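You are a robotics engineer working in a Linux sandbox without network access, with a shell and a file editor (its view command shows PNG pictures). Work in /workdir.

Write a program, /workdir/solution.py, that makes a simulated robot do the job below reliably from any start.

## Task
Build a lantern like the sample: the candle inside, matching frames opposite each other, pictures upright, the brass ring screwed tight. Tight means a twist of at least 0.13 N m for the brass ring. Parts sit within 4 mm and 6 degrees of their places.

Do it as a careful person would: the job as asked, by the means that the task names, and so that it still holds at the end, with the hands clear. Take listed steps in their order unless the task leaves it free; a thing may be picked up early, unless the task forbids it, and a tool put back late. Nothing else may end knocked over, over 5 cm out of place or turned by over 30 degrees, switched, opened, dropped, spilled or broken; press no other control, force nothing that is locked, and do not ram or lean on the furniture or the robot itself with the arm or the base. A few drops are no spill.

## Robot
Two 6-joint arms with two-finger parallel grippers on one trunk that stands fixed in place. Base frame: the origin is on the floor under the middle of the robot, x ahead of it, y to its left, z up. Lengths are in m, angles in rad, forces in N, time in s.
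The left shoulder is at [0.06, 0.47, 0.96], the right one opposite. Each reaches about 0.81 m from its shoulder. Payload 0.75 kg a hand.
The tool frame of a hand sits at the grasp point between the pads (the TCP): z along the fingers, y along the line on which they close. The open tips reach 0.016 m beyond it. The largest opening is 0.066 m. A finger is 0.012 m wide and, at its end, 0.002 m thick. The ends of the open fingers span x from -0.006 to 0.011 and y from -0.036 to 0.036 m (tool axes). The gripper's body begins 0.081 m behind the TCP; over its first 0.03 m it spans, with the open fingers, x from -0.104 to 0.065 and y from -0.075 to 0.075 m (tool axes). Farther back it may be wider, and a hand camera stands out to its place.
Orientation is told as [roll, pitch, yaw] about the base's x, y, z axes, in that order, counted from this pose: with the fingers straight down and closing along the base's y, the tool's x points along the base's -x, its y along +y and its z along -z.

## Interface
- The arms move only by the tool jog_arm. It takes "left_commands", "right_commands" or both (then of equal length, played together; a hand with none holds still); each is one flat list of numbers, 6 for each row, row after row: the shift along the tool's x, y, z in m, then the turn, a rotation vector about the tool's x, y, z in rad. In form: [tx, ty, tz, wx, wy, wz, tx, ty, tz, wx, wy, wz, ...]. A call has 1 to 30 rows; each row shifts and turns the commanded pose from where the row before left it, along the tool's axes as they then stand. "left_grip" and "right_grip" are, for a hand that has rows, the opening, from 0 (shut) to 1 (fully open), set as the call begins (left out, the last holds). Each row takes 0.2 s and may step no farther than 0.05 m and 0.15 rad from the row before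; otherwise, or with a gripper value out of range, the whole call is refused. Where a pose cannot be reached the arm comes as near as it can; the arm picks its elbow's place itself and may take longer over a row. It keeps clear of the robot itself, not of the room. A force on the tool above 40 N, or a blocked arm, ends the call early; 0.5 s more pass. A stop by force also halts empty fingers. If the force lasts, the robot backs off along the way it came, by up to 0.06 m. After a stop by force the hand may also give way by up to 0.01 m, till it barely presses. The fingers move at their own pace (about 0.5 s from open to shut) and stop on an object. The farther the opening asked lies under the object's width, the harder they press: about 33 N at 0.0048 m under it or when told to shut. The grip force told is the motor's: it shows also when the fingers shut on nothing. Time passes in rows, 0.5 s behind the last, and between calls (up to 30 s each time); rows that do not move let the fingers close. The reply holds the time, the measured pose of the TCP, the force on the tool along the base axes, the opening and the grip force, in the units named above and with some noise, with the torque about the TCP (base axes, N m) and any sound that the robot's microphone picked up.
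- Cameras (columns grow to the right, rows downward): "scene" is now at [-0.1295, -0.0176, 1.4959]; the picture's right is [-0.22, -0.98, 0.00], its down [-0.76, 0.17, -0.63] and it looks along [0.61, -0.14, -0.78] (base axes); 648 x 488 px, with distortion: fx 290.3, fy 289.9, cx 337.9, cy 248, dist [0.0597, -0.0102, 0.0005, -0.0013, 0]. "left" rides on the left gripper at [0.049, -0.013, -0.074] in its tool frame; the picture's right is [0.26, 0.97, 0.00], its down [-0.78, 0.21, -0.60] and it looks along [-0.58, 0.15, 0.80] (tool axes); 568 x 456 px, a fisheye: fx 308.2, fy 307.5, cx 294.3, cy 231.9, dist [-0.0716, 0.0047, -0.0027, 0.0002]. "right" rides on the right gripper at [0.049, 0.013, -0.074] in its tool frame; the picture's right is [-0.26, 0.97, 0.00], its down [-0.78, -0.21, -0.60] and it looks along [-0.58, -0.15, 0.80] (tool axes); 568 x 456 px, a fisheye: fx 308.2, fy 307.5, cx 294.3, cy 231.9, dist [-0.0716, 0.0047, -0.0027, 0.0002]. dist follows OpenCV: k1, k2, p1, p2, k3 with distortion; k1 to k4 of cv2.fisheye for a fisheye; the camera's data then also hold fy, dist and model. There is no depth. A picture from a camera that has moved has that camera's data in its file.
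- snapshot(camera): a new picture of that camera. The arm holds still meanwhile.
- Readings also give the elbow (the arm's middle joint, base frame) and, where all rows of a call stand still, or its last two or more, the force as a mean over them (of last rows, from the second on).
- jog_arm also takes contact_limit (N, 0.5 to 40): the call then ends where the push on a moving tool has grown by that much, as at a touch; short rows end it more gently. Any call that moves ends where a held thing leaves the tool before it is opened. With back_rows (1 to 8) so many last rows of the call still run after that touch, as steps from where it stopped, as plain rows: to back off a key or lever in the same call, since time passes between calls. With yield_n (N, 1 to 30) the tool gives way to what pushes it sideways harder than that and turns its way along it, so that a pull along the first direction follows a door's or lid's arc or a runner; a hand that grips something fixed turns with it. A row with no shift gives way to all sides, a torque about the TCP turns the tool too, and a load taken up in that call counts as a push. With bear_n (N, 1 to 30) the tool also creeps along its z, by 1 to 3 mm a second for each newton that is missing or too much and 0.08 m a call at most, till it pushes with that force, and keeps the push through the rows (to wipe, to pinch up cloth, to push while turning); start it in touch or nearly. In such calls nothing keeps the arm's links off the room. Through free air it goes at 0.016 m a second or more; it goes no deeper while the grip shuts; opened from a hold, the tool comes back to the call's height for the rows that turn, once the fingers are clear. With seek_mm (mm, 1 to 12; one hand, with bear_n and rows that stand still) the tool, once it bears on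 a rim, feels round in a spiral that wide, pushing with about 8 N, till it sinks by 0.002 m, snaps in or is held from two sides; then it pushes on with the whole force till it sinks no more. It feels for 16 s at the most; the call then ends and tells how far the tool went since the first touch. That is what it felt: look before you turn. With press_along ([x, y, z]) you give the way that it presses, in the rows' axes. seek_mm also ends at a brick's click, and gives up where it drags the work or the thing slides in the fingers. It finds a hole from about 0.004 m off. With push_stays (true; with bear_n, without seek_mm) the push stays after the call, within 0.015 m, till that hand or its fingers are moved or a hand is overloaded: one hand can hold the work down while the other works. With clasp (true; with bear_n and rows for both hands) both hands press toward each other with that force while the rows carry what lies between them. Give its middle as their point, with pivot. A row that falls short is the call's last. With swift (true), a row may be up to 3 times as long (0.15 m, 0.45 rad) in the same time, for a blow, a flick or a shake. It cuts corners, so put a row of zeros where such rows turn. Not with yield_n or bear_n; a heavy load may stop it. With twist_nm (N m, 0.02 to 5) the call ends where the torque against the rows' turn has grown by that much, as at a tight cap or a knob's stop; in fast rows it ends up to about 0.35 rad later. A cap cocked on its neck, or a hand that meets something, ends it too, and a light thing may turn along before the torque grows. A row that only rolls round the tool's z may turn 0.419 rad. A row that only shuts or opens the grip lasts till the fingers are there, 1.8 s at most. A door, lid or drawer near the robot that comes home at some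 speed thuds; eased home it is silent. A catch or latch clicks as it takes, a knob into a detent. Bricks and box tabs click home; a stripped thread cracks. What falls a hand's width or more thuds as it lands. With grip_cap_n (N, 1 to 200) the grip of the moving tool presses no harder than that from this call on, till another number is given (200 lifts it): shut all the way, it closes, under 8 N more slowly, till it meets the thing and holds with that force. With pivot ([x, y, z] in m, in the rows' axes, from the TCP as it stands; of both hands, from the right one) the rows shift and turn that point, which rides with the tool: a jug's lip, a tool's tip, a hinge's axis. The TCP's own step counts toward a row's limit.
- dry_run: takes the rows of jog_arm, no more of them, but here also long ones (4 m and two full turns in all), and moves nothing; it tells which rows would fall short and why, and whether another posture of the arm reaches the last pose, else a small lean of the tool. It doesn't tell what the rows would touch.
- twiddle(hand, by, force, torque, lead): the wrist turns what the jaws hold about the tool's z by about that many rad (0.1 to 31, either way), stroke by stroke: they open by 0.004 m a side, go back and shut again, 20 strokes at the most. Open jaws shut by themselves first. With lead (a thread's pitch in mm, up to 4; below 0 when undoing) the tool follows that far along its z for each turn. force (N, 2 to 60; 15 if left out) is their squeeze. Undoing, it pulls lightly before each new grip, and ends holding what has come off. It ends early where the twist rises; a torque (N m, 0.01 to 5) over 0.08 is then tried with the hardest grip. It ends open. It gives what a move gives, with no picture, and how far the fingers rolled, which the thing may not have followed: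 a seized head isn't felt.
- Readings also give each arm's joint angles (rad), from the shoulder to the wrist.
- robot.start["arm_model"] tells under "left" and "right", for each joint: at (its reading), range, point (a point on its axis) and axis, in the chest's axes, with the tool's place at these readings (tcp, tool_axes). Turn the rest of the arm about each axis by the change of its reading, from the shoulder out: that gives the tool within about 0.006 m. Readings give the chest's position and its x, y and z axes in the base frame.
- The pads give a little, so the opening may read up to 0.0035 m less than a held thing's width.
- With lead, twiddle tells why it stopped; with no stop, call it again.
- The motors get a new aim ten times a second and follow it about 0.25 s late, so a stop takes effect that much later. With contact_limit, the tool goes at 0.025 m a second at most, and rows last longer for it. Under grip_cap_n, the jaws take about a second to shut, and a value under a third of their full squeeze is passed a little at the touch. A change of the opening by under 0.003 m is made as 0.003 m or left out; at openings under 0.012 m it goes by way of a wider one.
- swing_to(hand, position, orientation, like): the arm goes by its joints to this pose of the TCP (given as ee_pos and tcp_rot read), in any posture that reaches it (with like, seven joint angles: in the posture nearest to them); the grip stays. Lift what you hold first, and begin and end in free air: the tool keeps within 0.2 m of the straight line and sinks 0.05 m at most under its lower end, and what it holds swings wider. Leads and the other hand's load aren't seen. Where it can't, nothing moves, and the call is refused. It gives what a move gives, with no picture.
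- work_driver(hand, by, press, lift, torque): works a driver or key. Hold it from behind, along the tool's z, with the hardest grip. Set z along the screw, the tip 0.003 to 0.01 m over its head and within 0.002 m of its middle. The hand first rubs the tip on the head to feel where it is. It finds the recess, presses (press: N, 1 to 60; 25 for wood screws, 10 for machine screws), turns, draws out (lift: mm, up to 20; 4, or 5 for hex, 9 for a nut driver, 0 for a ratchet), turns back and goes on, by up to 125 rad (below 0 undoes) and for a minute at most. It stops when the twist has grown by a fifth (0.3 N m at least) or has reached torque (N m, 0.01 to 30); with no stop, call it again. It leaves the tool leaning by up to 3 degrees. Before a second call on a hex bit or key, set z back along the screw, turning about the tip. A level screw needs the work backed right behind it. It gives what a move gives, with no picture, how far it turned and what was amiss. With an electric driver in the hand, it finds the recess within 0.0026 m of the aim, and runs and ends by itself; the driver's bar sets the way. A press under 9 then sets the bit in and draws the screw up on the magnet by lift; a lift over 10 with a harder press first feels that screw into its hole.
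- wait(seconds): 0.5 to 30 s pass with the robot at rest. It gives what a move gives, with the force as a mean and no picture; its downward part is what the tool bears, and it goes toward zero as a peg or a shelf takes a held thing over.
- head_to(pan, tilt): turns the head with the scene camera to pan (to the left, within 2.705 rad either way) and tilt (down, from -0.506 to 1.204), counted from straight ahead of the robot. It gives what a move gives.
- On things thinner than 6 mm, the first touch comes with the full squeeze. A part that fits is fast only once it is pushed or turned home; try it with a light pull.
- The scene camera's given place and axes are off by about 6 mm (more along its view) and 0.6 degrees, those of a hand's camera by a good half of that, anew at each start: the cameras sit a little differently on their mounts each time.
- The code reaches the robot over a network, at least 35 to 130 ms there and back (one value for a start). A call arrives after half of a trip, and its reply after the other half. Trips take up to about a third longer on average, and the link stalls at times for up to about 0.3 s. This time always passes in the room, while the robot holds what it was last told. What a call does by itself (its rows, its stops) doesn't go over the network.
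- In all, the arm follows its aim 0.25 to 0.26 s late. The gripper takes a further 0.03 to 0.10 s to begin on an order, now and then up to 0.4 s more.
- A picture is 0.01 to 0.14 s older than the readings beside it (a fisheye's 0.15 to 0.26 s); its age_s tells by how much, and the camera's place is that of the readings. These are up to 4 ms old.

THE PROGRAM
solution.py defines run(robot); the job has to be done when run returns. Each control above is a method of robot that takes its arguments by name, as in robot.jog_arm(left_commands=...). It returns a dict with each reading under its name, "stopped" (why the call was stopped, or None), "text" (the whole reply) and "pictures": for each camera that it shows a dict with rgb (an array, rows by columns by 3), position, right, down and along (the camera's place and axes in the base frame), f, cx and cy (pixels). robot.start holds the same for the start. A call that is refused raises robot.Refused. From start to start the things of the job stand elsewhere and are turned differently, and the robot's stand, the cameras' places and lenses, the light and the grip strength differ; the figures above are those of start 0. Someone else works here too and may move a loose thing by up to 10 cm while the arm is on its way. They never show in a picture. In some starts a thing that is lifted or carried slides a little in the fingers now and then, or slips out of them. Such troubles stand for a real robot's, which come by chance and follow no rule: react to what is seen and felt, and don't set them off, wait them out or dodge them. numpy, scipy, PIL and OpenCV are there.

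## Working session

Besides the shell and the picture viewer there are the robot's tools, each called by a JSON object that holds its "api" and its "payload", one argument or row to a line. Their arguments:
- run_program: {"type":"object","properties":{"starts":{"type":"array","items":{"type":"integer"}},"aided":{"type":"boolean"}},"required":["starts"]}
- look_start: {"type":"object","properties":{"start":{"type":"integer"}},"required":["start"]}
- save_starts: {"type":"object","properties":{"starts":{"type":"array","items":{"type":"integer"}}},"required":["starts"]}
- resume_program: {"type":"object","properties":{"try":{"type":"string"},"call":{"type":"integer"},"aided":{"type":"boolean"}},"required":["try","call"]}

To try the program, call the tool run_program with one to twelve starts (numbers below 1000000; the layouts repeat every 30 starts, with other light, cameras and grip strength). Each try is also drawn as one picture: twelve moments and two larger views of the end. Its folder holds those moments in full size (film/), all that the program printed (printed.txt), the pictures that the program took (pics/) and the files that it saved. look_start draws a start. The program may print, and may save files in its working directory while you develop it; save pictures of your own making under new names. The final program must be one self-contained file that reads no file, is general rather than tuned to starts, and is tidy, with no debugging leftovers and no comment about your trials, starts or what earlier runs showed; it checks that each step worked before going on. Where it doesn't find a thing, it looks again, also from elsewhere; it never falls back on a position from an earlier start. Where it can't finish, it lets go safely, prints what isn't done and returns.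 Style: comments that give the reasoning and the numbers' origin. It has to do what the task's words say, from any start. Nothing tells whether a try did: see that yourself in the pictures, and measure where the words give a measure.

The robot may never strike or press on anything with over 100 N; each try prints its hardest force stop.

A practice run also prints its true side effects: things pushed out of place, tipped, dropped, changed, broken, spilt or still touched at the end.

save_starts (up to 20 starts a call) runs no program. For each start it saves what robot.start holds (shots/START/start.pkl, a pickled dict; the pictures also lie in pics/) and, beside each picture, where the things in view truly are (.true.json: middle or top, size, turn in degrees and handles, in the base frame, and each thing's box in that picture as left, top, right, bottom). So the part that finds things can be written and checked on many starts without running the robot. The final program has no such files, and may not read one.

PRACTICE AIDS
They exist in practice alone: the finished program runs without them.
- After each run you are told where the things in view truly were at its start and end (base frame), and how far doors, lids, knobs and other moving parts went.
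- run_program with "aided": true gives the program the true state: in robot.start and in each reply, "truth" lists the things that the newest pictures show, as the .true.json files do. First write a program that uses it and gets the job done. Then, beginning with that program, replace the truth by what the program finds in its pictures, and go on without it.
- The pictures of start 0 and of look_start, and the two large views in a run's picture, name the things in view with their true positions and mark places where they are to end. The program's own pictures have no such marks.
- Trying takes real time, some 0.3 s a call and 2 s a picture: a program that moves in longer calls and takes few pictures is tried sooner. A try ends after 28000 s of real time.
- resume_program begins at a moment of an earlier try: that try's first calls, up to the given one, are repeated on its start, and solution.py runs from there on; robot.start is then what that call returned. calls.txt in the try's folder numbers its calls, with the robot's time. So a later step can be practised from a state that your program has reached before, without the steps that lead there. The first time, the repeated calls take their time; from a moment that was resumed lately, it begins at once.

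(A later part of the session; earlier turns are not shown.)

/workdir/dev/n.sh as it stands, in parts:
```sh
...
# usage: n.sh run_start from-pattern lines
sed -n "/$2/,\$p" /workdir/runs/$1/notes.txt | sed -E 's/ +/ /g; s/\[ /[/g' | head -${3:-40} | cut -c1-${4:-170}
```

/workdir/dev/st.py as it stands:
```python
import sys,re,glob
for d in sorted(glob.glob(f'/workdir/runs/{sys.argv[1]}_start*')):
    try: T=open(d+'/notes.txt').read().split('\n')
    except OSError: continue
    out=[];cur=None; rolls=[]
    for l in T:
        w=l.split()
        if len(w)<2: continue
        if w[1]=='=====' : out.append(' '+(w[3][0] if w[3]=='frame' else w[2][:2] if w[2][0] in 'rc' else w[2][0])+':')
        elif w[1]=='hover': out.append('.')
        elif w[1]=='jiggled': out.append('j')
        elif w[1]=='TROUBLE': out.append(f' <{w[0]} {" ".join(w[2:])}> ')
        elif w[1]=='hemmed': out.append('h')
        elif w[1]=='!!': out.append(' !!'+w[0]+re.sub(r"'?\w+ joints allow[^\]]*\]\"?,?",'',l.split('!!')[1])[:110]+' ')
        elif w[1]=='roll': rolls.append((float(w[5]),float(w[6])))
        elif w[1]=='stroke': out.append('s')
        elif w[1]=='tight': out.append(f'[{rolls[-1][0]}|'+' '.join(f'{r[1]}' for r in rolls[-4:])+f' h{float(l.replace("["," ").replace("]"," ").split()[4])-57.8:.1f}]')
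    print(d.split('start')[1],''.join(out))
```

{"api": "run_program", "payload": {
  "starts": [127,128,129,130,131,132,133,134,135,136,138,139]
}}

```text
start 127: the program ran to its end; ended at 1211 s after 855 calls; force stops 0; side effects: none; picture: runs/026_start127/film.png
truly, at the start (base frame, m): lantern base middle [0.416, -0.098, 0.763], turned 28.0 degrees; square post middle [0.379, 0.082, 0.815], turned -81.0 degrees; tree frame middle [0.364, 0.173, 0.814], turned -81.0 degrees; square post middle [0.43, 0.09, 0.815], turned -81.0 degrees; tree frame middle [0.415, 0.182, 0.814], turned -81.0 degrees; square post middle [0.482, 0.098, 0.815], turned -81.0 degrees; star frame middle [0.467, 0.19, 0.814], turned -81.0 degrees; square post middle [0.533, 0.106, 0.815], turned -81.0 degrees; star frame middle [0.518, 0.198, 0.814], turned -81.0 degrees; cream candle middle [0.438, -0.268, 0.786], turned 8.0 degrees; lantern roof middle [0.423, -0.398, 0.789], turned -89.0 degrees; brass ring middle [0.501, -0.263, 0.766], turned 39.0 degrees; slotted board middle [0.447, 0.151, 0.759], turned -81.0 degrees; lantern parts tray middle [0.423, -0.358, 0.755], turned -89.0 degrees; masking tape scrap middle [0.593, 0.171, 0.752], turned -155.0 degrees; masking tape scrap middle [0.576, -0.368, 0.751], turned 131.0 degrees
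truly, at the end (base frame, m): lantern base middle [0.361, -0.051, 0.763], turned -9.0 degrees; tree frame middle [0.354, -0.1, 0.821], turned -9.0 degrees; square post middle [0.304, -0.093, 0.822], turned -99.0 degrees; tree frame middle [0.369, -0.002, 0.821], turned -9.0 degrees; square post middle [0.418, -0.01, 0.822], turned -9.0 degrees; star frame middle [0.41, -0.059, 0.821], turned -99.0 degrees; square post middle [0.319, 0.006, 0.822], turned -99.0 degrees; star frame middle [0.312, -0.043, 0.821], turned -99.0 degrees; lantern roof middle [0.361, -0.05, 0.905], turned -9.0 degrees; brass ring middle [0.361, -0.05, 0.954], turned 64.0 degrees; lantern parts tray middle [0.419, -0.357, 0.755], turned -89.0 degrees; slotted board middle [0.447, 0.151, 0.759], turned -81.0 degrees; sample lantern middle [0.496, -0.594, 0.877], turned -92.0 degrees; masking tape scrap middle [0.576, -0.368, 0.751], turned 131.0 degrees
truly, parts that move: lower right frame tab turns from 0 (shut) to 100 (open) degrees: -0 at the start, -0 to -0 on the way, -0 at the end; bottom right frame tab turns from 0 (shut) to 100 (open) degrees: -0 at the start, -0 to -0 on the way, -0 at the end; bottom left frame tab turns from 0 (shut) to 100 (open) degrees: 92 at the start, 92 to 92 on the way, 92 at the end; lower left frame tab turns from 0 (shut) to 100 (open) degrees: 92 at the start, 92 to 92 on the way, 92 at the end; upper left frame tab turns from 0 (shut) to 100 (open) degrees: -0 at the start, -0 to -0 on the way, -0 at the end
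The lantern is built.

start 128: the program ran to its end; ended at 1227 s after 835 calls; force stops 0; side effects: none; picture: runs/026_start128/film.png
truly, at the start (base frame, m): lantern base middle [0.524, 0.001, 0.763], turned -135.0 degrees; square post middle [0.416, 0.221, 0.815], turned -97.0 degrees; tree frame middle [0.428, 0.314, 0.814], turned -97.0 degrees; square post middle [0.468, 0.215, 0.815], turned -97.0 degrees; tree frame middle [0.48, 0.307, 0.814], turned -97.0 degrees; square post middle [0.52, 0.208, 0.815], turned -97.0 degrees; star frame middle [0.531, 0.3, 0.814], turned -97.0 degrees; square post middle [0.571, 0.202, 0.815], turned -97.0 degrees; star frame middle [0.583, 0.294, 0.814], turned -97.0 degrees; cream candle middle [0.522, -0.183, 0.786], turned -84.0 degrees; lantern roof middle [0.496, -0.311, 0.789], turned -84.0 degrees; brass ring middle [0.451, -0.185, 0.764], turned -16.0 degrees; slotted board middle [0.501, 0.269, 0.759], turned -97.0 degrees; lantern parts tray middle [0.492, -0.272, 0.755], turned -84.0 degrees
truly, at the end (base frame, m): lantern base middle [0.433, 0.044, 0.763], turned -100.0 degrees; tree frame middle [0.425, -0.006, 0.821], turned -9.0 degrees; square post middle [0.376, 0.003, 0.822], turned 171.0 degrees; tree frame middle [0.442, 0.093, 0.821], turned -10.0 degrees; square post middle [0.491, 0.084, 0.822], turned -99.0 degrees; star frame middle [0.482, 0.035, 0.821], turned -100.0 degrees; square post middle [0.392, 0.102, 0.822], turned -100.0 degrees; star frame middle [0.384, 0.052, 0.821], turned -100.0 degrees; cream candle middle [0.433, 0.044, 0.794], turned -63.0 degrees; lantern roof middle [0.433, 0.045, 0.905], turned -9.0 degrees; brass ring middle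 [0.433, 0.045, 0.954], turned -116.0 degrees; lantern parts tray middle [0.487, -0.273, 0.755], turned -84.0 degrees; sample lantern middle [0.524, -0.516, 0.877], turned -97.0 degrees; slotted board middle [0.501, 0.269, 0.759], turned -97.0 degrees
truly, parts that move: lower right frame tab turns from 0 (shut) to 100 (open) degrees: -0 at the start, -0 to -0 on the way, -0 at the end; bottom left frame tab turns from 0 (shut) to 100 (open) degrees: 92 at the start, 92 to 92 on the way, 92 at the end; bottom right frame tab turns from 0 (shut) to 100 (open) degrees: -0 at the start, -0 to -0 on the way, -0 at the end; lower left frame tab turns from 0 (shut) to 100 (open) degrees: 92 at the start, 92 to 92 on the way, 92 at the end
Trying again: the right arm was stopped on its way.
The lantern is built.

start 129: the program ran to its end; ended at 1119 s after 792 calls; force stops 0; side effects: none; picture: runs/026_start129/film.png
truly, at the start (base frame, m): lantern base middle [0.362, -0.048, 0.763], turned 69.0 degrees; square post middle [0.249, 0.127, 0.815], turned -91.0 degrees; tree frame middle [0.251, 0.22, 0.814], turned -91.0 degrees; square post middle [0.301, 0.125, 0.815], turned -91.0 degrees; tree frame middle [0.303, 0.218, 0.814], turned -91.0 degrees; square post middle [0.353, 0.124, 0.815], turned -91.0 degrees; star frame middle [0.355, 0.217, 0.814], turned -91.0 degrees; square post middle [0.405, 0.123, 0.815], turned -91.0 degrees; star frame middle [0.407, 0.216, 0.814], turned -91.0 degrees; cream candle middle [0.384, -0.201, 0.786], turned -92.0 degrees; lantern roof middle [0.34, -0.325, 0.789], turned -92.0 degrees; brass ring middle [0.304, -0.198, 0.78], turned -92.0 degrees; lantern parts tray middle [0.341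, -0.285, 0.755], turned -92.0 degrees; masking tape scrap middle [0.476, -0.318, 0.751], turned 131.0 degrees; slotted board middle [0.328, 0.183, 0.759], turned -91.0 degrees; craft spatula middle [0.676, -0.144, 0.77], turned 26.0 degrees
truly, at the end (base frame, m): lantern base middle [0.336, 0.0, 0.763], turned 81.0 degrees; tree frame middle [0.327, -0.049, 0.821], turned -9.0 degrees; square post middle [0.278, -0.041, 0.822], turned -100.0 degrees; tree frame middle [0.344, 0.05, 0.821], turned -9.0 degrees; square post middle [0.393, 0.042, 0.822], turned -9.0 degrees; star frame middle [0.385, -0.008, 0.821], turned -100.0 degrees; square post middle [0.295, 0.058, 0.822], turned 171.0 degrees; star frame middle [0.286, 0.008, 0.821], turned -100.0 degrees; cream candle middle [0.336, 0.001, 0.794], turned -85.0 degrees; lantern roof middle [0.336, 0.0, 0.905], turned -9.0 degrees; brass ring middle [0.336, 0.0, 0.954], turned 62.0 degrees; lantern parts tray middle [0.337, -0.288, 0.755], turned -93.0 degrees; sample lantern middle [0.335, -0.554, 0.877], turned -65.0 degrees; slotted board middle [0.328, 0.183, 0.759], turned -91.0 degrees; masking tape scrap middle [0.476, -0.318, 0.751], turned 131.0 degrees; masking tape scrap middle [0.493, 0.221, 0.752], turned -155.0 degrees
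truly, parts that move: bottom right frame tab turns from 0 (shut) to 100 (open) degrees: -0 at the start, -0 to -0 on the way, -0 at the end; lower right frame tab turns from 0 (shut) to 100 (open) degrees: -0 at the start, -0 to -0 on the way, -0 at the end; bottom left frame tab turns from 0 (shut) to 100 (open) degrees: 92 at the start, 92 to 92 on the way, 92 at the end; lower left frame tab turns from 0 (shut) to 100 (open) degrees: 92 at the start, 92 to 92 on the way, 92 at the end
The lantern is built.

start 130: the program ran to its end; ended at 1168 s after 815 calls; force stops 0; side effects: none; picture: runs/026_start130/film.png
truly, at the start (base frame, m): lantern base middle [0.491, -0.02, 0.763], turned -84.0 degrees; square post middle [0.386, 0.142, 0.815], turned -78.0 degrees; tree frame middle [0.367, 0.233, 0.814], turned -78.0 degrees; square post middle [0.436, 0.153, 0.815], turned -78.0 degrees; tree frame middle [0.417, 0.244, 0.814], turned -78.0 degrees; square post middle [0.487, 0.163, 0.815], turned -78.0 degrees; star frame middle [0.468, 0.254, 0.814], turned -78.0 degrees; square post middle [0.538, 0.174, 0.815], turned -78.0 degrees; star frame middle [0.519, 0.265, 0.814], turned -78.0 degrees; cream candle middle [0.481, -0.178, 0.786], turned -173.0 degrees; lantern roof middle [0.419, -0.298, 0.789], turned -91.0 degrees; brass ring middle [0.398, -0.168, 0.764], turned -133.0 degrees; lantern parts tray middle [0.42, -0.258, 0.755], turned -91.0 degrees; slotted board middle [0.45, 0.215, 0.759], turned -78.0 degrees
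truly, at the end (base frame, m): lantern base middle [0.37, 0.013, 0.763], turned -99.0 degrees; tree frame middle [0.362, -0.037, 0.821], turned -9.0 degrees; square post middle [0.313, -0.029, 0.822], turned -99.0 degrees; tree frame middle [0.378, 0.062, 0.821], turned -9.0 degrees; square post middle [0.427, 0.053, 0.822], turned -9.0 degrees; star frame middle [0.419, 0.005, 0.821], turned -99.0 degrees; square post middle [0.328, 0.07, 0.822], turned 171.0 degrees; star frame middle [0.32, 0.02, 0.821], turned -99.0 degrees; lantern roof middle [0.369, 0.014, 0.905], turned -9.0 degrees; brass ring middle [0.369, 0.014, 0.954], turned 68.0 degrees; sample lantern middle [0.471, -0.487, 0.877], turned -92.0 degrees; lantern parts tray middle [0.416, -0.259, 0.755], turned -92.0 degrees; slotted board middle [0.45, 0.215, 0.759], turned -78.0 degrees; masking tape scrap middle [0.576, -0.268, 0.751], turned 131.0 degrees; masking tape scrap middle [0.593, 0.271, 0.752], turned -155.0 degrees
truly, parts that move: upper left frame tab turns from 0 (shut) to 100 (open) degrees: -0 at the start, -0 to -0 on the way, -0 at the end; bottom right frame tab turns from 0 (shut) to 100 (open) degrees: -0 at the start, -0 to -0 on the way, -0 at the end; lower right frame tab turns from 0 (shut) to 100 (open) degrees: -0 at the start, -0 to -0 on the way, -0 at the end; bottom left frame tab turns from 0 (shut) to 100 (open) degrees: 92 at the start, 92 to 92 on the way, 92 at the end; lower left frame tab turns from 0 (shut) to 100 (open) degrees: 92 at the start, 92 to 92 on the way, 92 at the end
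The lantern is built.

start 131: the program ran to its end; ended at 1178 s after 821 calls; force stops 0; side effects: none; picture: runs/026_start131/film.png
truly, at the start (base frame, m): lantern base middle [0.381, -0.034, 0.763], turned 155.0 degrees; square post middle [0.327, 0.114, 0.815], turned -81.0 degrees; tree frame middle [0.313, 0.206, 0.814], turned -81.0 degrees; square post middle [0.378, 0.122, 0.815], turned -81.0 degrees; tree frame middle [0.364, 0.214, 0.814], turned -81.0 degrees; square post middle [0.43, 0.13, 0.815], turned -81.0 degrees; star frame middle [0.415, 0.222, 0.814], turned -81.0 degrees; square post middle [0.481, 0.138, 0.815], turned -81.0 degrees; star frame middle [0.467, 0.23, 0.814], turned -81.0 degrees; cream candle middle [0.393, -0.19, 0.786], turned 102.0 degrees; lantern roof middle [0.377, -0.329, 0.789], turned -89.0 degrees; brass ring middle [0.334, -0.205, 0.78], turned -89.0 degrees; slotted board middle [0.395, 0.184, 0.759], turned -81.0 degrees; lantern parts tray middle [0.376, -0.289, 0.755], turned -89.0 degrees; masking tape scrap middle [0.543, 0.221, 0.752], turned -155.0 degrees; masking tape scrap middle [0.526, -0.318, 0.751], turned 131.0 degrees
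truly, at the end (base frame, m): lantern base middle [0.336, -0.018, 0.763], turned 169.0 degrees; tree frame middle [0.327, -0.068, 0.821], turned -11.0 degrees; square post middle [0.277, -0.058, 0.822], turned -101.0 degrees; tree frame middle [0.345, 0.031, 0.821], turned -11.0 degrees; square post middle [0.394, 0.021, 0.822], turned -11.0 degrees; star frame middle [0.385, -0.027, 0.821], turned -101.0 degrees; square post middle [0.296, 0.04, 0.822], turned -101.0 degrees; star frame middle [0.287, -0.009, 0.821], turned -101.0 degrees; cream candle middle [0.336, -0.019, 0.794], turned 124.0 degrees; lantern roof middle [0.335, -0.018, 0.905], turned -11.0 degrees; brass ring middle [0.335, -0.018, 0.954], turned 58.0 degrees; sample lantern middle [0.39, -0.522, 0.877], turned -92.0 degrees; lantern parts tray middle [0.371, -0.297, 0.755], turned -90.0 degrees; slotted board middle [0.395, 0.183, 0.759], turned -81.0 degrees; masking tape scrap middle [0.526, -0.318, 0.751], turned 131.0 degrees; masking tape scrap middle [0.543, 0.221, 0.752], turned -155.0 degrees
truly, parts that move: bottom right frame tab turns from 0 (shut) to 100 (open) degrees: -0 at the start, -0 to -0 on the way, -0 at the end; bottom left frame tab turns from 0 (shut) to 100 (open) degrees: 92 at the start, 92 to 92 on the way, 92 at the end; lower right frame tab turns from 0 (shut) to 100 (open) degrees: -0 at the start, -0 to -0 on the way, -0 at the end; lower left frame tab turns from 0 (shut) to 100 (open) degrees: 92 at the start, 92 to 92 on the way, 92 at the end
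Trying again: the white frame does not sit in its place.
The lantern is built.

start 132: the program ran to its end; ended at 1180 s after 834 calls; force stops 0; side effects: none; picture: runs/026_start132/film.png
truly, at the start (base frame, m): lantern base middle [0.43, -0.089, 0.763], turned -8.0 degrees; square post middle [0.382, 0.084, 0.815], turned -89.0 degrees; tree frame middle [0.38, 0.177, 0.814], turned -89.0 degrees; square post middle [0.434, 0.085, 0.815], turned -89.0 degrees; tree frame middle [0.432, 0.178, 0.814], turned -89.0 degrees; square post middle [0.486, 0.087, 0.815], turned -89.0 degrees; star frame middle [0.484, 0.18, 0.814], turned -89.0 degrees; square post middle [0.538, 0.088, 0.815], turned -89.0 degrees; star frame middle [0.536, 0.181, 0.814], turned -89.0 degrees; cream candle middle [0.485, -0.274, 0.786], turned -93.0 degrees; lantern roof middle [0.439, -0.397, 0.789], turned -93.0 degrees; brass ring middle [0.433, -0.285, 0.764], turned 133.0 degrees; slotted board middle [0.459, 0.144, 0.759], turned -89.0 degrees; lantern parts tray middle [0.441, -0.357, 0.755], turned -93.0 degrees
truly, at the end (base frame, m): lantern base middle [0.39, -0.045, 0.763], turned -10.0 degrees; tree frame middle [0.382, -0.094, 0.821], turned -9.0 degrees; square post middle [0.333, -0.086, 0.822], turned -100.0 degrees; tree frame middle [0.398, 0.004, 0.821], turned -10.0 degrees; square post middle [0.448, -0.005, 0.822], turned -100.0 degrees; star frame middle [0.439, -0.054, 0.821], turned -100.0 degrees; square post middle [0.349, 0.012, 0.822], turned 170.0 degrees; star frame middle [0.341, -0.037, 0.821], turned -100.0 degrees; lantern roof middle [0.389, -0.044, 0.905], turned -10.0 degrees; brass ring middle [0.389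, -0.044, 0.954], turned 66.0 degrees; lantern parts tray middle [0.434, -0.368, 0.755], turned -96.0 degrees; sample lantern middle [0.427, -0.613, 0.877], turned -110.0 degrees; slotted board middle [0.459, 0.144, 0.759], turned -89.0 degrees; masking tape scrap middle [0.576, -0.368, 0.751], turned 131.0 degrees
truly, parts that move: bottom right frame tab turns from 0 (shut) to 100 (open) degrees: -0 at the start, -0 to -0 on the way, -0 at the end; bottom left frame tab turns from 0 (shut) to 100 (open) degrees: 92 at the start, 92 to 92 on the way, 92 at the end; lower left frame tab turns from 0 (shut) to 100 (open) degrees: 92 at the start, 92 to 92 on the way, 92 at the end; upper left frame tab turns from 0 (shut) to 100 (open) degrees: -0 at the start, -0 to -0 on the way, -0 at the end
The lantern is built.

start 133: the program ran to its end; ended at 1414 s after 939 calls; force stops 0; side effects: none; picture: runs/026_start133/film.png
truly, at the start (base frame, m): lantern base middle [0.32, -0.054, 0.763], turned 81.0 degrees; square post middle [0.257, 0.107, 0.815], turned -90.0 degrees; tree frame middle [0.257, 0.2, 0.814], turned -90.0 degrees; square post middle [0.309, 0.107, 0.815], turned -90.0 degrees; tree frame middle [0.309, 0.2, 0.814], turned -90.0 degrees; square post middle [0.361, 0.107, 0.815], turned -90.0 degrees; star frame middle [0.361, 0.2, 0.814], turned -90.0 degrees; square post middle [0.413, 0.106, 0.815], turned -90.0 degrees; star frame middle [0.413, 0.199, 0.814], turned -90.0 degrees; cream candle middle [0.355, -0.221, 0.786], turned -116.0 degrees; lantern roof middle [0.346, -0.341, 0.789], turned -93.0 degrees; brass ring middle [0.283, -0.201, 0.764], turned 135.0 degrees; slotted board middle [0.335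, 0.165, 0.759], turned -90.0 degrees; lantern parts tray middle [0.348, -0.301, 0.755], turned -93.0 degrees; masking tape scrap middle [0.493, 0.221, 0.752], turned -155.0 degrees; masking tape scrap middle [0.476, -0.318, 0.751], turned 131.0 degrees
truly, at the end (base frame, m): lantern base middle [0.327, -0.019, 0.763], turned 81.0 degrees; tree frame middle [0.318, -0.068, 0.821], turned -9.0 degrees; square post middle [0.269, -0.06, 0.822], turned -99.0 degrees; tree frame middle [0.334, 0.03, 0.821], turned -9.0 degrees; square post middle [0.384, 0.022, 0.822], turned -9.0 degrees; star frame middle [0.376, -0.027, 0.821], turned -99.0 degrees; square post middle [0.285, 0.039, 0.822], turned -99.0 degrees; star frame middle [0.277, -0.01, 0.821], turned -100.0 degrees; cream candle middle [0.327, -0.019, 0.794], turned -88.0 degrees; lantern roof middle [0.326, -0.018, 0.905], turned -9.0 degrees; brass ring middle [0.326, -0.018, 0.954], turned 64.0 degrees; lantern parts tray middle [0.344, -0.302, 0.755], turned -94.0 degrees; sample lantern middle [0.352, -0.548, 0.877], turned -73.0 degrees; slotted board middle [0.335, 0.165, 0.759], turned -90.0 degrees; masking tape scrap middle [0.476, -0.318, 0.751], turned 131.0 degrees; masking tape scrap middle [0.493, 0.221, 0.752], turned -155.0 degrees
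truly, parts that move: lower left frame tab turns from 0 (shut) to 100 (open) degrees: 92 at the start, 92 to 92 on the way, 92 at the end; bottom left frame tab turns from 0 (shut) to 100 (open) degrees: 92 at the start, 92 to 92 on the way, 92 at the end; bottom right frame tab turns from 0 (shut) to 100 (open) degrees: -0 at the start, -0 to -0 on the way, -0 at the end
Trying again: the board is not where it was.
Trying again: the board is not where it was.
Trying again: the white frame does not sit in its place.
The lantern is built.

start 134: the program ran to its end; ended at 1134 s after 811 calls; force stops 0; side effects: none; picture: runs/026_start134/film.png
truly, at the start (base frame, m): lantern base middle [0.479, 0.037, 0.763], turned 33.0 degrees; square post middle [0.385, 0.194, 0.815], turned -86.0 degrees; tree frame middle [0.379, 0.287, 0.814], turned -86.0 degrees; square post middle [0.437, 0.197, 0.815], turned -86.0 degrees; tree frame middle [0.431, 0.29, 0.814], turned -86.0 degrees; square post middle [0.489, 0.201, 0.815], turned -86.0 degrees; star frame middle [0.483, 0.294, 0.814], turned -86.0 degrees; square post middle [0.541, 0.204, 0.815], turned -86.0 degrees; star frame middle [0.535, 0.297, 0.814], turned -86.0 degrees; cream candle middle [0.439, -0.131, 0.786], turned -164.0 degrees; lantern roof middle [0.431, -0.249, 0.789], turned -90.0 degrees; brass ring middle [0.391, -0.124, 0.78], turned -90.0 degrees; slotted board middle [0.459, 0.257, 0.759], turned -86.0 degrees; lantern parts tray middle [0.431, -0.209, 0.755], turned -90.0 degrees; masking tape scrap middle [0.593, 0.271, 0.752], turned -155.0 degrees
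truly, at the end (base frame, m): lantern base middle [0.408, 0.041, 0.763], turned -9.0 degrees; tree frame middle [0.4, -0.009, 0.821], turned -9.0 degrees; square post middle [0.352, -0.001, 0.822], turned 172.0 degrees; tree frame middle [0.416, 0.09, 0.821], turned -9.0 degrees; square post middle [0.465, 0.082, 0.822], turned -98.0 degrees; star frame middle [0.458, 0.033, 0.821], turned -99.0 degrees; square post middle [0.366, 0.097, 0.822], turned -99.0 degrees; star frame middle [0.358, 0.048, 0.821], turned -99.0 degrees; cream candle middle [0.408, 0.04, 0.794], turned -180.0 degrees; lantern roof middle [0.407, 0.042, 0.905], turned -9.0 degrees; brass ring middle [0.407, 0.042, 0.954], turned 69.0 degrees; sample lantern middle [0.469, -0.508, 0.877], turned -91.0 degrees; lantern parts tray middle [0.428, -0.22, 0.755], turned -93.0 degrees; slotted board middle [0.459, 0.257, 0.759], turned -86.0 degrees; masking tape scrap middle [0.576, -0.268, 0.751], turned 131.0 degrees
truly, parts that move: bottom left frame tab turns from 0 (shut) to 100 (open) degrees: 92 at the start, 92 to 92 on the way, 92 at the end; bottom right frame tab turns from 0 (shut) to 100 (open) degrees: -0 at the start, -0 to -0 on the way, -0 at the end; lower right frame tab turns from 0 (shut) to 100 (open) degrees: -0 at the start, -0 to -0 on the way, -0 at the end; lower left frame tab turns from 0 (shut) to 100 (open) degrees: 92 at the start, 92 to 92 on the way, 92 at the end
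Trying again: the jaws have missed the ring.
The lantern is built.

start 135: the program ran to its end; ended at 1295 s after 915 calls; force stops 0; side effects: none; picture: runs/026_start135/film.png
truly, at the start (base frame, m): lantern base middle [0.332, 0.008, 0.763], turned 77.0 degrees; square post middle [0.256, 0.171, 0.815], turned -94.0 degrees; tree frame middle [0.262, 0.263, 0.814], turned -94.0 degrees; square post middle [0.308, 0.167, 0.815], turned -94.0 degrees; tree frame middle [0.314, 0.26, 0.814], turned -94.0 degrees; square post middle [0.36, 0.164, 0.815], turned -94.0 degrees; star frame middle [0.366, 0.256, 0.814], turned -94.0 degrees; square post middle [0.411, 0.16, 0.815], turned -94.0 degrees; star frame middle [0.418, 0.253, 0.814], turned -94.0 degrees; cream candle middle [0.371, -0.173, 0.786], turned -50.0 degrees; lantern roof middle [0.357, -0.286, 0.789], turned -88.0 degrees; brass ring middle [0.312, -0.163, 0.78], turned -88.0 degrees; slotted board middle [0.337, 0.223, 0.759], turned -94.0 degrees; lantern parts tray middle [0.355, -0.246, 0.755], turned -88.0 degrees; masking tape scrap middle [0.493, 0.271, 0.752], turned -155.0 degrees; masking tape scrap middle [0.476, -0.268, 0.751], turned 131.0 degrees
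truly, at the end (base frame, m): lantern base middle [0.334, 0.036, 0.763], turned 80.0 degrees; tree frame middle [0.325, -0.013, 0.821], turned -10.0 degrees; square post middle [0.276, -0.004, 0.822], turned -100.0 degrees; tree frame middle [0.343, 0.086, 0.821], turned -10.0 degrees; square post middle [0.392, 0.076, 0.822], turned -100.0 degrees; star frame middle [0.383, 0.027, 0.821], turned -100.0 degrees; square post middle [0.293, 0.095, 0.822], turned 170.0 degrees; star frame middle [0.285, 0.045, 0.821], turned -100.0 degrees; cream candle middle [0.333, 0.036, 0.794], turned -41.0 degrees; lantern roof middle [0.333, 0.038, 0.905], turned -10.0 degrees; brass ring middle [0.333, 0.038, 0.954], turned 60.0 degrees; sample lantern middle [0.366, -0.508, 0.877], turned -107.0 degrees; lantern parts tray middle [0.357, -0.247, 0.755], turned -90.0 degrees; slotted board middle [0.337, 0.223, 0.759], turned -94.0 degrees; masking tape scrap middle [0.476, -0.268, 0.751], turned 131.0 degrees; masking tape scrap middle [0.493, 0.271, 0.752], turned -155.0 degrees
truly, parts that move: bottom left frame tab turns from 0 (shut) to 100 (open) degrees: 92 at the start, 92 to 92 on the way, 92 at the end; bottom right frame tab turns from 0 (shut) to 100 (open) degrees: -0 at the start, -0 to -0 on the way, -0 at the end; lower right frame tab turns from 0 (shut) to 100 (open) degrees: -0 at the start, -0 to -0 on the way, -0 at the end; lower left frame tab turns from 0 (shut) to 100 (open) degrees: 92 at the start, 92 to 92 on the way, 92 at the end
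Trying again: the green frame does not sit in its place.
Trying again: the white frame does not sit in its place.
The lantern is built.

start 136: the program ran to its end; ended at 1162 s after 830 calls; force stops 0; side effects: none; picture: runs/026_start136/film.png
truly, at the start (base frame, m): lantern base middle [0.37, -0.063, 0.763], turned -18.0 degrees; square post middle [0.274, 0.102, 0.815], turned -95.0 degrees; tree frame middle [0.283, 0.194, 0.814], turned -95.0 degrees; square post middle [0.326, 0.097, 0.815], turned -95.0 degrees; tree frame middle [0.334, 0.19, 0.814], turned -95.0 degrees; square post middle [0.378, 0.093, 0.815], turned -95.0 degrees; star frame middle [0.386, 0.185, 0.814], turned -95.0 degrees; square post middle [0.43, 0.088, 0.815], turned -95.0 degrees; star frame middle [0.438, 0.181, 0.814], turned -95.0 degrees; cream candle middle [0.388, -0.221, 0.786], turned -93.0 degrees; lantern roof middle [0.341, -0.343, 0.789], turned -93.0 degrees; brass ring middle [0.315, -0.204, 0.764], turned -83.0 degrees; slotted board middle [0.357, 0.153, 0.759], turned -95.0 degrees; masking tape scrap middle [0.493, 0.221, 0.752], turned -155.0 degrees; lantern parts tray middle [0.344, -0.303, 0.755], turned -93.0 degrees; masking tape scrap middle [0.476, -0.318, 0.751], turned 131.0 degrees
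truly, at the end (base frame, m): lantern base middle [0.331, -0.027, 0.763], turned -10.0 degrees; tree frame middle [0.322, -0.076, 0.821], turned -10.0 degrees; square post middle [0.272, -0.068, 0.822], turned -100.0 degrees; tree frame middle [0.339, 0.022, 0.821], turned -10.0 degrees; square post middle [0.389, 0.013, 0.822], turned -10.0 degrees; star frame middle [0.38, -0.036, 0.821], turned -100.0 degrees; square post middle [0.29, 0.031, 0.822], turned 170.0 degrees; star frame middle [0.282, -0.019, 0.821], turned -100.0 degrees; cream candle middle [0.331, -0.027, 0.794], turned -78.0 degrees; lantern roof middle [0.33, -0.028, 0.905], turned -10.0 degrees; brass ring middle [0.33, -0.028, 0.954], turned 63.0 degrees; lantern parts tray middle [0.342, -0.306, 0.755], turned -94.0 degrees; sample lantern middle [0.36, -0.567, 0.877], turned -104.0 degrees; masking tape scrap middle [0.476, -0.318, 0.751], turned 131.0 degrees; slotted board middle [0.357, 0.153, 0.759], turned -95.0 degrees; masking tape scrap middle [0.493, 0.221, 0.752], turned -155.0 degrees
truly, parts that move: lower left frame tab turns from 0 (shut) to 100 (open) degrees: 92 at the start, 92 to 92 on the way, 92 at the end; bottom right frame tab turns from 0 (shut) to 100 (open) degrees: -0 at the start, -0 to -0 on the way, -0 at the end; lower right frame tab turns from 0 (shut) to 100 (open) degrees: -0 at the start, -0 to -0 on the way, -0 at the end; bottom left frame tab turns from 0 (shut) to 100 (open) degrees: 92 at the start, 92 to 92 on the way, 92 at the end
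Trying again: the candle is not where it was.
The lantern is built.

start 138: the program ran to its end; ended at 1250 s after 864 calls; force stops 0; side effects: none; picture: runs/026_start138/film.png
truly, at the start (base frame, m): lantern base middle [0.345, 0.052, 0.763], turned 164.0 degrees; square post middle [0.283, 0.215, 0.815], turned -86.0 degrees; tree frame middle [0.276, 0.308, 0.814], turned -86.0 degrees; square post middle [0.334, 0.219, 0.815], turned -86.0 degrees; tree frame middle [0.328, 0.311, 0.814], turned -86.0 degrees; square post middle [0.386, 0.222, 0.815], turned -86.0 degrees; star frame middle [0.38, 0.315, 0.814], turned -86.0 degrees; square post middle [0.438, 0.226, 0.815], turned -86.0 degrees; star frame middle [0.432, 0.318, 0.814], turned -86.0 degrees; cream candle middle [0.317, -0.123, 0.786], turned -91.0 degrees; lantern roof middle [0.331, -0.259, 0.789], turned -87.0 degrees; brass ring middle [0.247, -0.137, 0.766], turned -49.0 degrees; slotted board middle [0.356, 0.278, 0.759], turned -86.0 degrees; lantern parts tray middle [0.329, -0.219, 0.755], turned -87.0 degrees; masking tape scrap middle [0.493, 0.321, 0.752], turned -155.0 degrees; masking tape scrap middle [0.476, -0.218, 0.751], turned 131.0 degrees
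truly, at the end (base frame, m): lantern base middle [0.332, 0.038, 0.763], turned 170.0 degrees; tree frame middle [0.323, -0.012, 0.821], turned -10.0 degrees; square post middle [0.273, -0.003, 0.822], turned -100.0 degrees; tree frame middle [0.34, 0.087, 0.821], turned -9.0 degrees; square post middle [0.389, 0.079, 0.822], turned -100.0 degrees; star frame middle [0.381, 0.03, 0.821], turned -100.0 degrees; square post middle [0.291, 0.096, 0.822], turned 170.0 degrees; star frame middle [0.282, 0.046, 0.821], turned -100.0 degrees; lantern roof middle [0.331, 0.039, 0.905], turned -10.0 degrees; brass ring middle [0.331, 0.039, 0.954], turned 58.0 degrees; sample lantern middle [0.373, -0.47, 0.877], turned -81.0 degrees; slotted board middle [0.356, 0.278, 0.759], turned -86.0 degrees; lantern parts tray middle [0.327, -0.227, 0.755], turned -88.0 degrees; masking tape scrap middle [0.493, 0.321, 0.752], turned -155.0 degrees; masking tape scrap middle [0.476, -0.218, 0.751], turned 131.0 degrees; masking tape strip middle [0.582, 0.463, 0.762], its own corners [[0.518, 0.492, 0.75], [0.645, 0.482, 0.751], [0.645, 0.482, 0.774], [0.518, 0.492, 0.773]], 17% lying open
truly, parts that move: upper left frame tab turns from 0 (shut) to 100 (open) degrees: -0 at the start, -0 to -0 on the way, -0 at the end; bottom left frame tab turns from 0 (shut) to 100 (open) degrees: 92 at the start, 92 to 92 on the way, 92 at the end; bottom right frame tab turns from 0 (shut) to 100 (open) degrees: -0 at the start, -0 to -0 on the way, -0 at the end; lower right frame tab turns from 0 (shut) to 100 (open) degrees: -0 at the start, -0 to -0 on the way, -0 at the end; lower left frame tab turns from 0 (shut) to 100 (open) degrees: 92 at the start, 92 to 92 on the way, 92 at the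 end
Trying again: the candle does not sit in its place.
The lantern is built.

start 139: the program ran to its end; ended at 1351 s after 877 calls; force stops 0; side effects: none; picture: runs/026_start139/film.png
truly, at the start (base frame, m): lantern base middle [0.363, 0.076, 0.763], turned 112.0 degrees; square post middle [0.29, 0.238, 0.815], turned -87.0 degrees; tree frame middle [0.285, 0.331, 0.814], turned -87.0 degrees; square post middle [0.342, 0.241, 0.815], turned -87.0 degrees; tree frame middle [0.337, 0.334, 0.814], turned -87.0 degrees; square post middle [0.394, 0.244, 0.815], turned -87.0 degrees; star frame middle [0.389, 0.337, 0.814], turned -87.0 degrees; square post middle [0.446, 0.247, 0.815], turned -87.0 degrees; star frame middle [0.441, 0.339, 0.814], turned -87.0 degrees; cream candle middle [0.384, -0.178, 0.786], turned -21.0 degrees; lantern roof middle [0.359, -0.299, 0.789], turned -93.0 degrees; brass ring middle [0.298, -0.19, 0.764], turned 46.0 degrees; slotted board middle [0.365, 0.3, 0.759], turned -87.0 degrees; masking tape scrap middle [0.493, 0.271, 0.752], turned -155.0 degrees; masking tape strip middle [0.582, 0.413, 0.762], its own corners [[0.518, 0.441, 0.75], [0.645, 0.432, 0.751], [0.645, 0.432, 0.774], [0.518, 0.441, 0.773]], 17% lying open; masking tape roll middle [0.59, 0.455, 0.762], turned -70.0 degrees
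truly, at the end (base frame, m): lantern base middle [0.332, 0.046, 0.763], turned 83.0 degrees; tree frame middle [0.326, -0.003, 0.821], turned -7.0 degrees; square post middle [0.277, 0.004, 0.822], turned 173.0 degrees; tree frame middle [0.339, 0.096, 0.821], turned -7.0 degrees; square post middle [0.388, 0.089, 0.822], turned -97.0 degrees; star frame middle [0.382, 0.04, 0.821], turned -97.0 degrees; square post middle [0.289, 0.103, 0.822], turned 172.0 degrees; star frame middle [0.282, 0.053, 0.821], turned -97.0 degrees; lantern roof middle [0.331, 0.048, 0.905], turned -7.0 degrees; brass ring middle [0.331, 0.048, 0.954], turned 67.0 degrees; sample lantern middle [0.34, -0.514, 0.877], turned -58.0 degrees; slotted board middle [0.365, 0.3, 0.759], turned -87.0 degrees; lantern parts tray middle [0.359, -0.261, 0.755], turned -93.0 degrees; masking tape scrap middle [0.476, -0.268, 0.751], turned 131.0 degrees; masking tape scrap middle [0.493, 0.271, 0.752], turned -155.0 degrees; masking tape strip middle [0.582, 0.413, 0.762], its own corners [[0.518, 0.441, 0.75], [0.645, 0.432, 0.751], [0.645, 0.432, 0.774], [0.518, 0.441, 0.773]], 17% lying open
truly, parts that move: bottom right frame tab turns from 0 (shut) to 100 (open) degrees: -0 at the start, -0 to -0 on the way, -0 at the end; bottom left frame tab turns from 0 (shut) to 100 (open) degrees: 92 at the start, 92 to 92 on the way, 92 at the end; lower right frame tab turns from 0 (shut) to 100 (open) degrees: -0 at the start, -0 to -0 on the way, -0 at the end; lower left frame tab turns from 0 (shut) to 100 (open) degrees: 92 at the start, 92 to 92 on the way, 92 at the end
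The lantern is built.
```

```bash
cd /workdir
python3 dev/st.py 026 | cut -c1-420; for s in 131 133 135 138; do echo == $s; grep -B3 -A5 "does not sit" runs/026_start$s/notes.txt | sed -E 's/ +/ /g; s/\[ /[/g; s/np.float64//g' | grep -E "sight|final|TROUBLE|match" | cut -c1-170; done
```

```text
127  ca:. ri:..ssssssss[0.05|0.1 0.13 0.27 0.36 h0.2] p:. p:. p:.jj. p:. f:.jj f:.j f:.j. f:. ro:.
128  ca:. ri: !![169] jog_arm [" 'stopped in row 2 (right hand): the held thing left the tool; the commanded pose is now the measur  <[169] the right arm was stopped on its way> .ssssssss[-0.04|0.05 0.16 0.27 0.48 h0.4] p:. p:. p:.j p:. f:.j f:. f:.j f:. ro:.
129  ca:.j.ssssssss[-0.07|0.1 0.16 0.2 0.53 h-0.0] p:. p:. p:. p:. f:.jj f:. f:. f:. ro:.
130  ca:. ri:.ssssssss[0.05|0.08 0.15 0.23 0.51 h0.0] p:.j p:. p:. p:. f:. f:. f:. f:. ro:.
131  ca:..ssssssss[0.0|0.07 0.11 0.23 0.45 h0.2] p:. p:.j p:. p:. f:. f:.j.j <[670] the white frame does not sit in its place>  f:. f:.j. ro:.
132  ca:.j. ri:.ssssssss[-0.04|0.11 0.21 0.25 0.39 h0.4] p:. p:. p:. p:. f:.j f:. f:. f:. ro:.
133  ca:. ri: ri:.ssssssss[0.04|0.03 0.17 0.31 0.6 h-0.2] p:. p:. p:. p: <[594] the board is not where it was>  p: <[608] the board is not where it was>  p:. f:. f:.jj <[744] the white frame does not sit in its place>  f:.j. f:. f:. ro:.
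134  ca:. <[144] the jaws have missed the ring> .ssssssss[-0.06|0.13 0.2 0.28 0.46 h-0.8] p:. p:. p:. p:. f:. f:. f:.j. f:. ro:.
135  ca:..ssssssss[-0.01|0.06 0.2 0.28 0.55 h0.2] p:. p:.j. p:. p:. f:.j.j.jjj <[655] the green frame does not sit in its place>  f:.j. f:. <[765] the white frame does not sit in its place>  f:. f:.j. ro:.
136  ca: <[89] the candle is not where it was>  ca:. ri:.ssssssss[0.05|0.03 0.26 0.24 0.51 h-0.0] p:. p:. p:. p:. f:. f:. f:. f:. ro:.
138  ca:.j <[120] the candle does not sit in its place>  ri: ri:.ssssssss[0.0|0.04 0.17 0.23 0.42 h-0.1] p:.j p:. p:.jj. p:. f:. f:. f:. f:. ro:.
139  ca:. ri: ri:.ssssssss[-0.11|0.08 0.16 0.23 0.58 h0.2] p:. p:. p:. p:. f:. f:. f:.jj.j.j. f:. ro:.
== 131
[670] sight 0.69 [0.94 -0.01 -9.43 -3.04 -1.87 -15.49] 0.72 [-0. -0.54 0.2 0.59 0.65 -2.55] [(0.72), (0.72)]
[670] final white frame 0.69 [0.82 0.52 -9.6 -2.43 -1.06 -12.94]
[670] TROUBLE the white frame does not sit in its place
[679] match base 0.73 [0.43 1.04 -1.62 -1.32 -0.56 0.37]
[679] final white frame 0.69 [0.2 1.31 1.08 16.47 -4.84 0.07]
[684] match board 0.74 [-0.62 -0.24 -0.6 -6.35 4.03 4. ]
[684] match white frame 0.74 [0.06 0.31 0.05 3.1 0.43 -0.64]
== 133
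[744] sight 0.69 [-5.75 0. 7.22 -11.66 159.59 2.25] 0.7 [-1.02 0.67 0.51 -1.58 5.22 3.95] [(0.69), (0.69)]
[744] final white frame 0.69 [-4.5 -0.73 6.92 -7.51 161.39 -1.37]
[744] TROUBLE the white frame does not sit in its place
[753] match base 0.74 [-0.11 -0.63 0.57 0.11 -2.11 4.56]
[753] final white frame 0.7 [-4.78 0.64 5.9 3.79 167.18 1.25]
[758] match base 0.79 [0.06 0.26 -1.55 -2.84 7.93 -2.39]
[758] match white frame 0.76 [-0.77 -0.2 -0.02 -2.71 -1.98 -0.6 ]
== 135
[655] sight 0.64 [4.28 0.54 5.52 -3.78 -157.04 6.65] 0.81 [0.31 -0.52 -0.22 4.29 -0.7 -4.34] [(0.81), (0.81)]
[655] final green frame 0.64 [3.47 0.16 5.99 1.14 -160.67 10.62]
[655] TROUBLE the green frame does not sit in its place
[665] match base 0.76 [-0.64 -0.36 -0.9 -3.49 -4.65 0.34]
[665] final green frame 0.6 [3.57 0.97 6.28 14.06 -162.08 6.89]
[670] match base 0.81 [0.48 0.76 1.18 3.13 6.75 -1.23]
[670] match green frame 0.69 [-0.17 -0.2 -0.01 -2.8 -2.05 1.08]
[765] sight 0.68 [1.16 0.12 -7.98 -8.47 -2.95 -4.96] 0.75 [0.08 0.22 0.51 0.45 2.34 -0.09] [(0.75), (0.75)]
[765] final white frame 0.68 [1.08 -0.1 -8.53 -9.24 -3.11 -4.88]
[765] TROUBLE the white frame does not sit in its place
[774] match base 0.72 [0.19 -0.17 -1.22 -0.91 -7.43 -0.63]
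[774] final white frame 0.71 [0.14 0.27 -0.22 -0.2 0.11 4.81]
[779] match board 0.81 [-0.4 -0.32 -0.59 -3.31 5.42 2. ]
[779] match white frame 0.8 [0.02 -0. 0.08 0.02 -0.08 -0.85]
== 138
[120] sight 0.64 [-5.57 0.95 0.82 10.91 60.06 8.65] 0.9 [-0.68 -0.94 -0.15 -2.52 -0.03 -2.8 ] [(0.89), (0.89)]
[120] final candle 0.64 [-4.55 0.54 0.95 9.87 56.29 11.44]
[120] TROUBLE the candle does not sit in its place
[131] match base 0.87 [0.42 0.27 -0.5 -0.77 -2.32 0.84]
[131] final candle 0.75 [-0.16 -0.04 -0.74 6.62 0.13 0.6 ]
[134] match ring 0.8 [-28.3 14.94 3.27 -403.36 -1792.35 1446.14]
[140] match ring 0.87 [0.63 -8.44 0.02 -10.54 -99.31 -2756.07]
```

```bash
cd /workdir && echo == 128; grep -B6 -A6 "TROUBLE" runs/026_start128/notes.txt | sed -E 's/ +/ /g; s/\[ /[/g; s/np.float64//g' | cut -c1-330; echo == 134; grep -B8 -A3 "TROUBLE" runs/026_start134/notes.txt | sed -E 's/ +/ /g; s/\[ /[/g' | cut -c1-170; echo == 133; grep -B2 -A4 "board is not" runs/026_start133/notes.txt | sed -E 's/ +/ /g; s/\[ /[/g' | cut -c1-170; for s in 127 129 134 135; do echo $s $(grep -E " width 0.00" runs/026_start$s/notes.txt | awk '{printf "%.1f ", $3*1000}'); done
```

```text
== 128
[161] match ring 0.62 [0.36 -0.04 -0.43 2.61 -26.38 -16.23]
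[165] feel 5 -0.6 1.2
[166] feel 3 -1.0 9.5
[167] feel 1 0.8 11.0
[168] feel -1 2.8 13.6
[169] !! jog_arm ["right joints allow a turn about the tool's z of: [2.967, -2.967]", 'stopped in row 2 (right hand): the held thing left the tool; the commanded pose is now the measured one']
[169] TROUBLE the right arm was stopped on its way
[176] match ring 0.65 [0.7 0.32 0.2 1.94 -39.81 12.63]
[180] feel 5 -0.1 1.7
[181] feel 3 0.6 2.7
[182] feel 1 1.9 5.1
[185] take miss [-0.15 -0.74 -0.78 -2.8 1.16 2.93]
[186] width 0.0049 33.0
== 134
[128] match ring 0.73 [-1.03 -1.75 -4.02 132.84 -228.71 -2867.14]
[128] ring [385.94 -126.57 777.14] 0.5273184555703672
[132] match ring 0.65 [0.17 0.28 -0.68 0.96 7.44 -2.11]
[136] feel 5 -0.4 2.3
[137] feel 3 1.4 4.1
[138] feel 1 3.0 6.2
[141] take miss [1.72 0.25 2.38 -7.23 3.91 0.05]
[142] width 0.0018 24.1
[144] TROUBLE the jaws have missed the ring
[150] match ring 0.57 [1.05 -0.05 -0.43 1.77 7.49 -17.91]
[154] feel 5 0.4 2.6
[155] feel 3 1.5 7.0
== 133
[589] ===== post left tilt 0 0
[594] match board 0.42 [-0.12 0.76 -0.36 4.16 -0.45 -2.68]
[594] TROUBLE the board is not where it was
[600] match board 0.88 [340.42 162.58 748.89]
[603] match board 0.84 [340.72 162.33 748.34]
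[604] ===== post left tilt 0 0
[608] match board 0.41 [-0.04 -0.78 1.92 -2.66 0.38 -1.95]
[608] TROUBLE the board is not where it was
[614] match board 0.88 [340.53 162.49 748.73]
[617] match board 0.85 [340.83 162.31 748.22]
[618] ===== post left tilt 0 0
[622] match board 0.42 [-0.19 -0.76 2.11 -2.68 0.7 -2.75]
127 4.9 5.2 4.9 4.9 5.2 4.9 4.9 4.9
129 5.0 5.0 5.0 5.0 5.0 5.0 4.7 5.0
134 1.8 4.8 5.3 5.1 4.8 5.1 5.1 5.1 4.8
135 4.9 4.9 4.9 4.9 4.9 4.9 4.9 4.9
```

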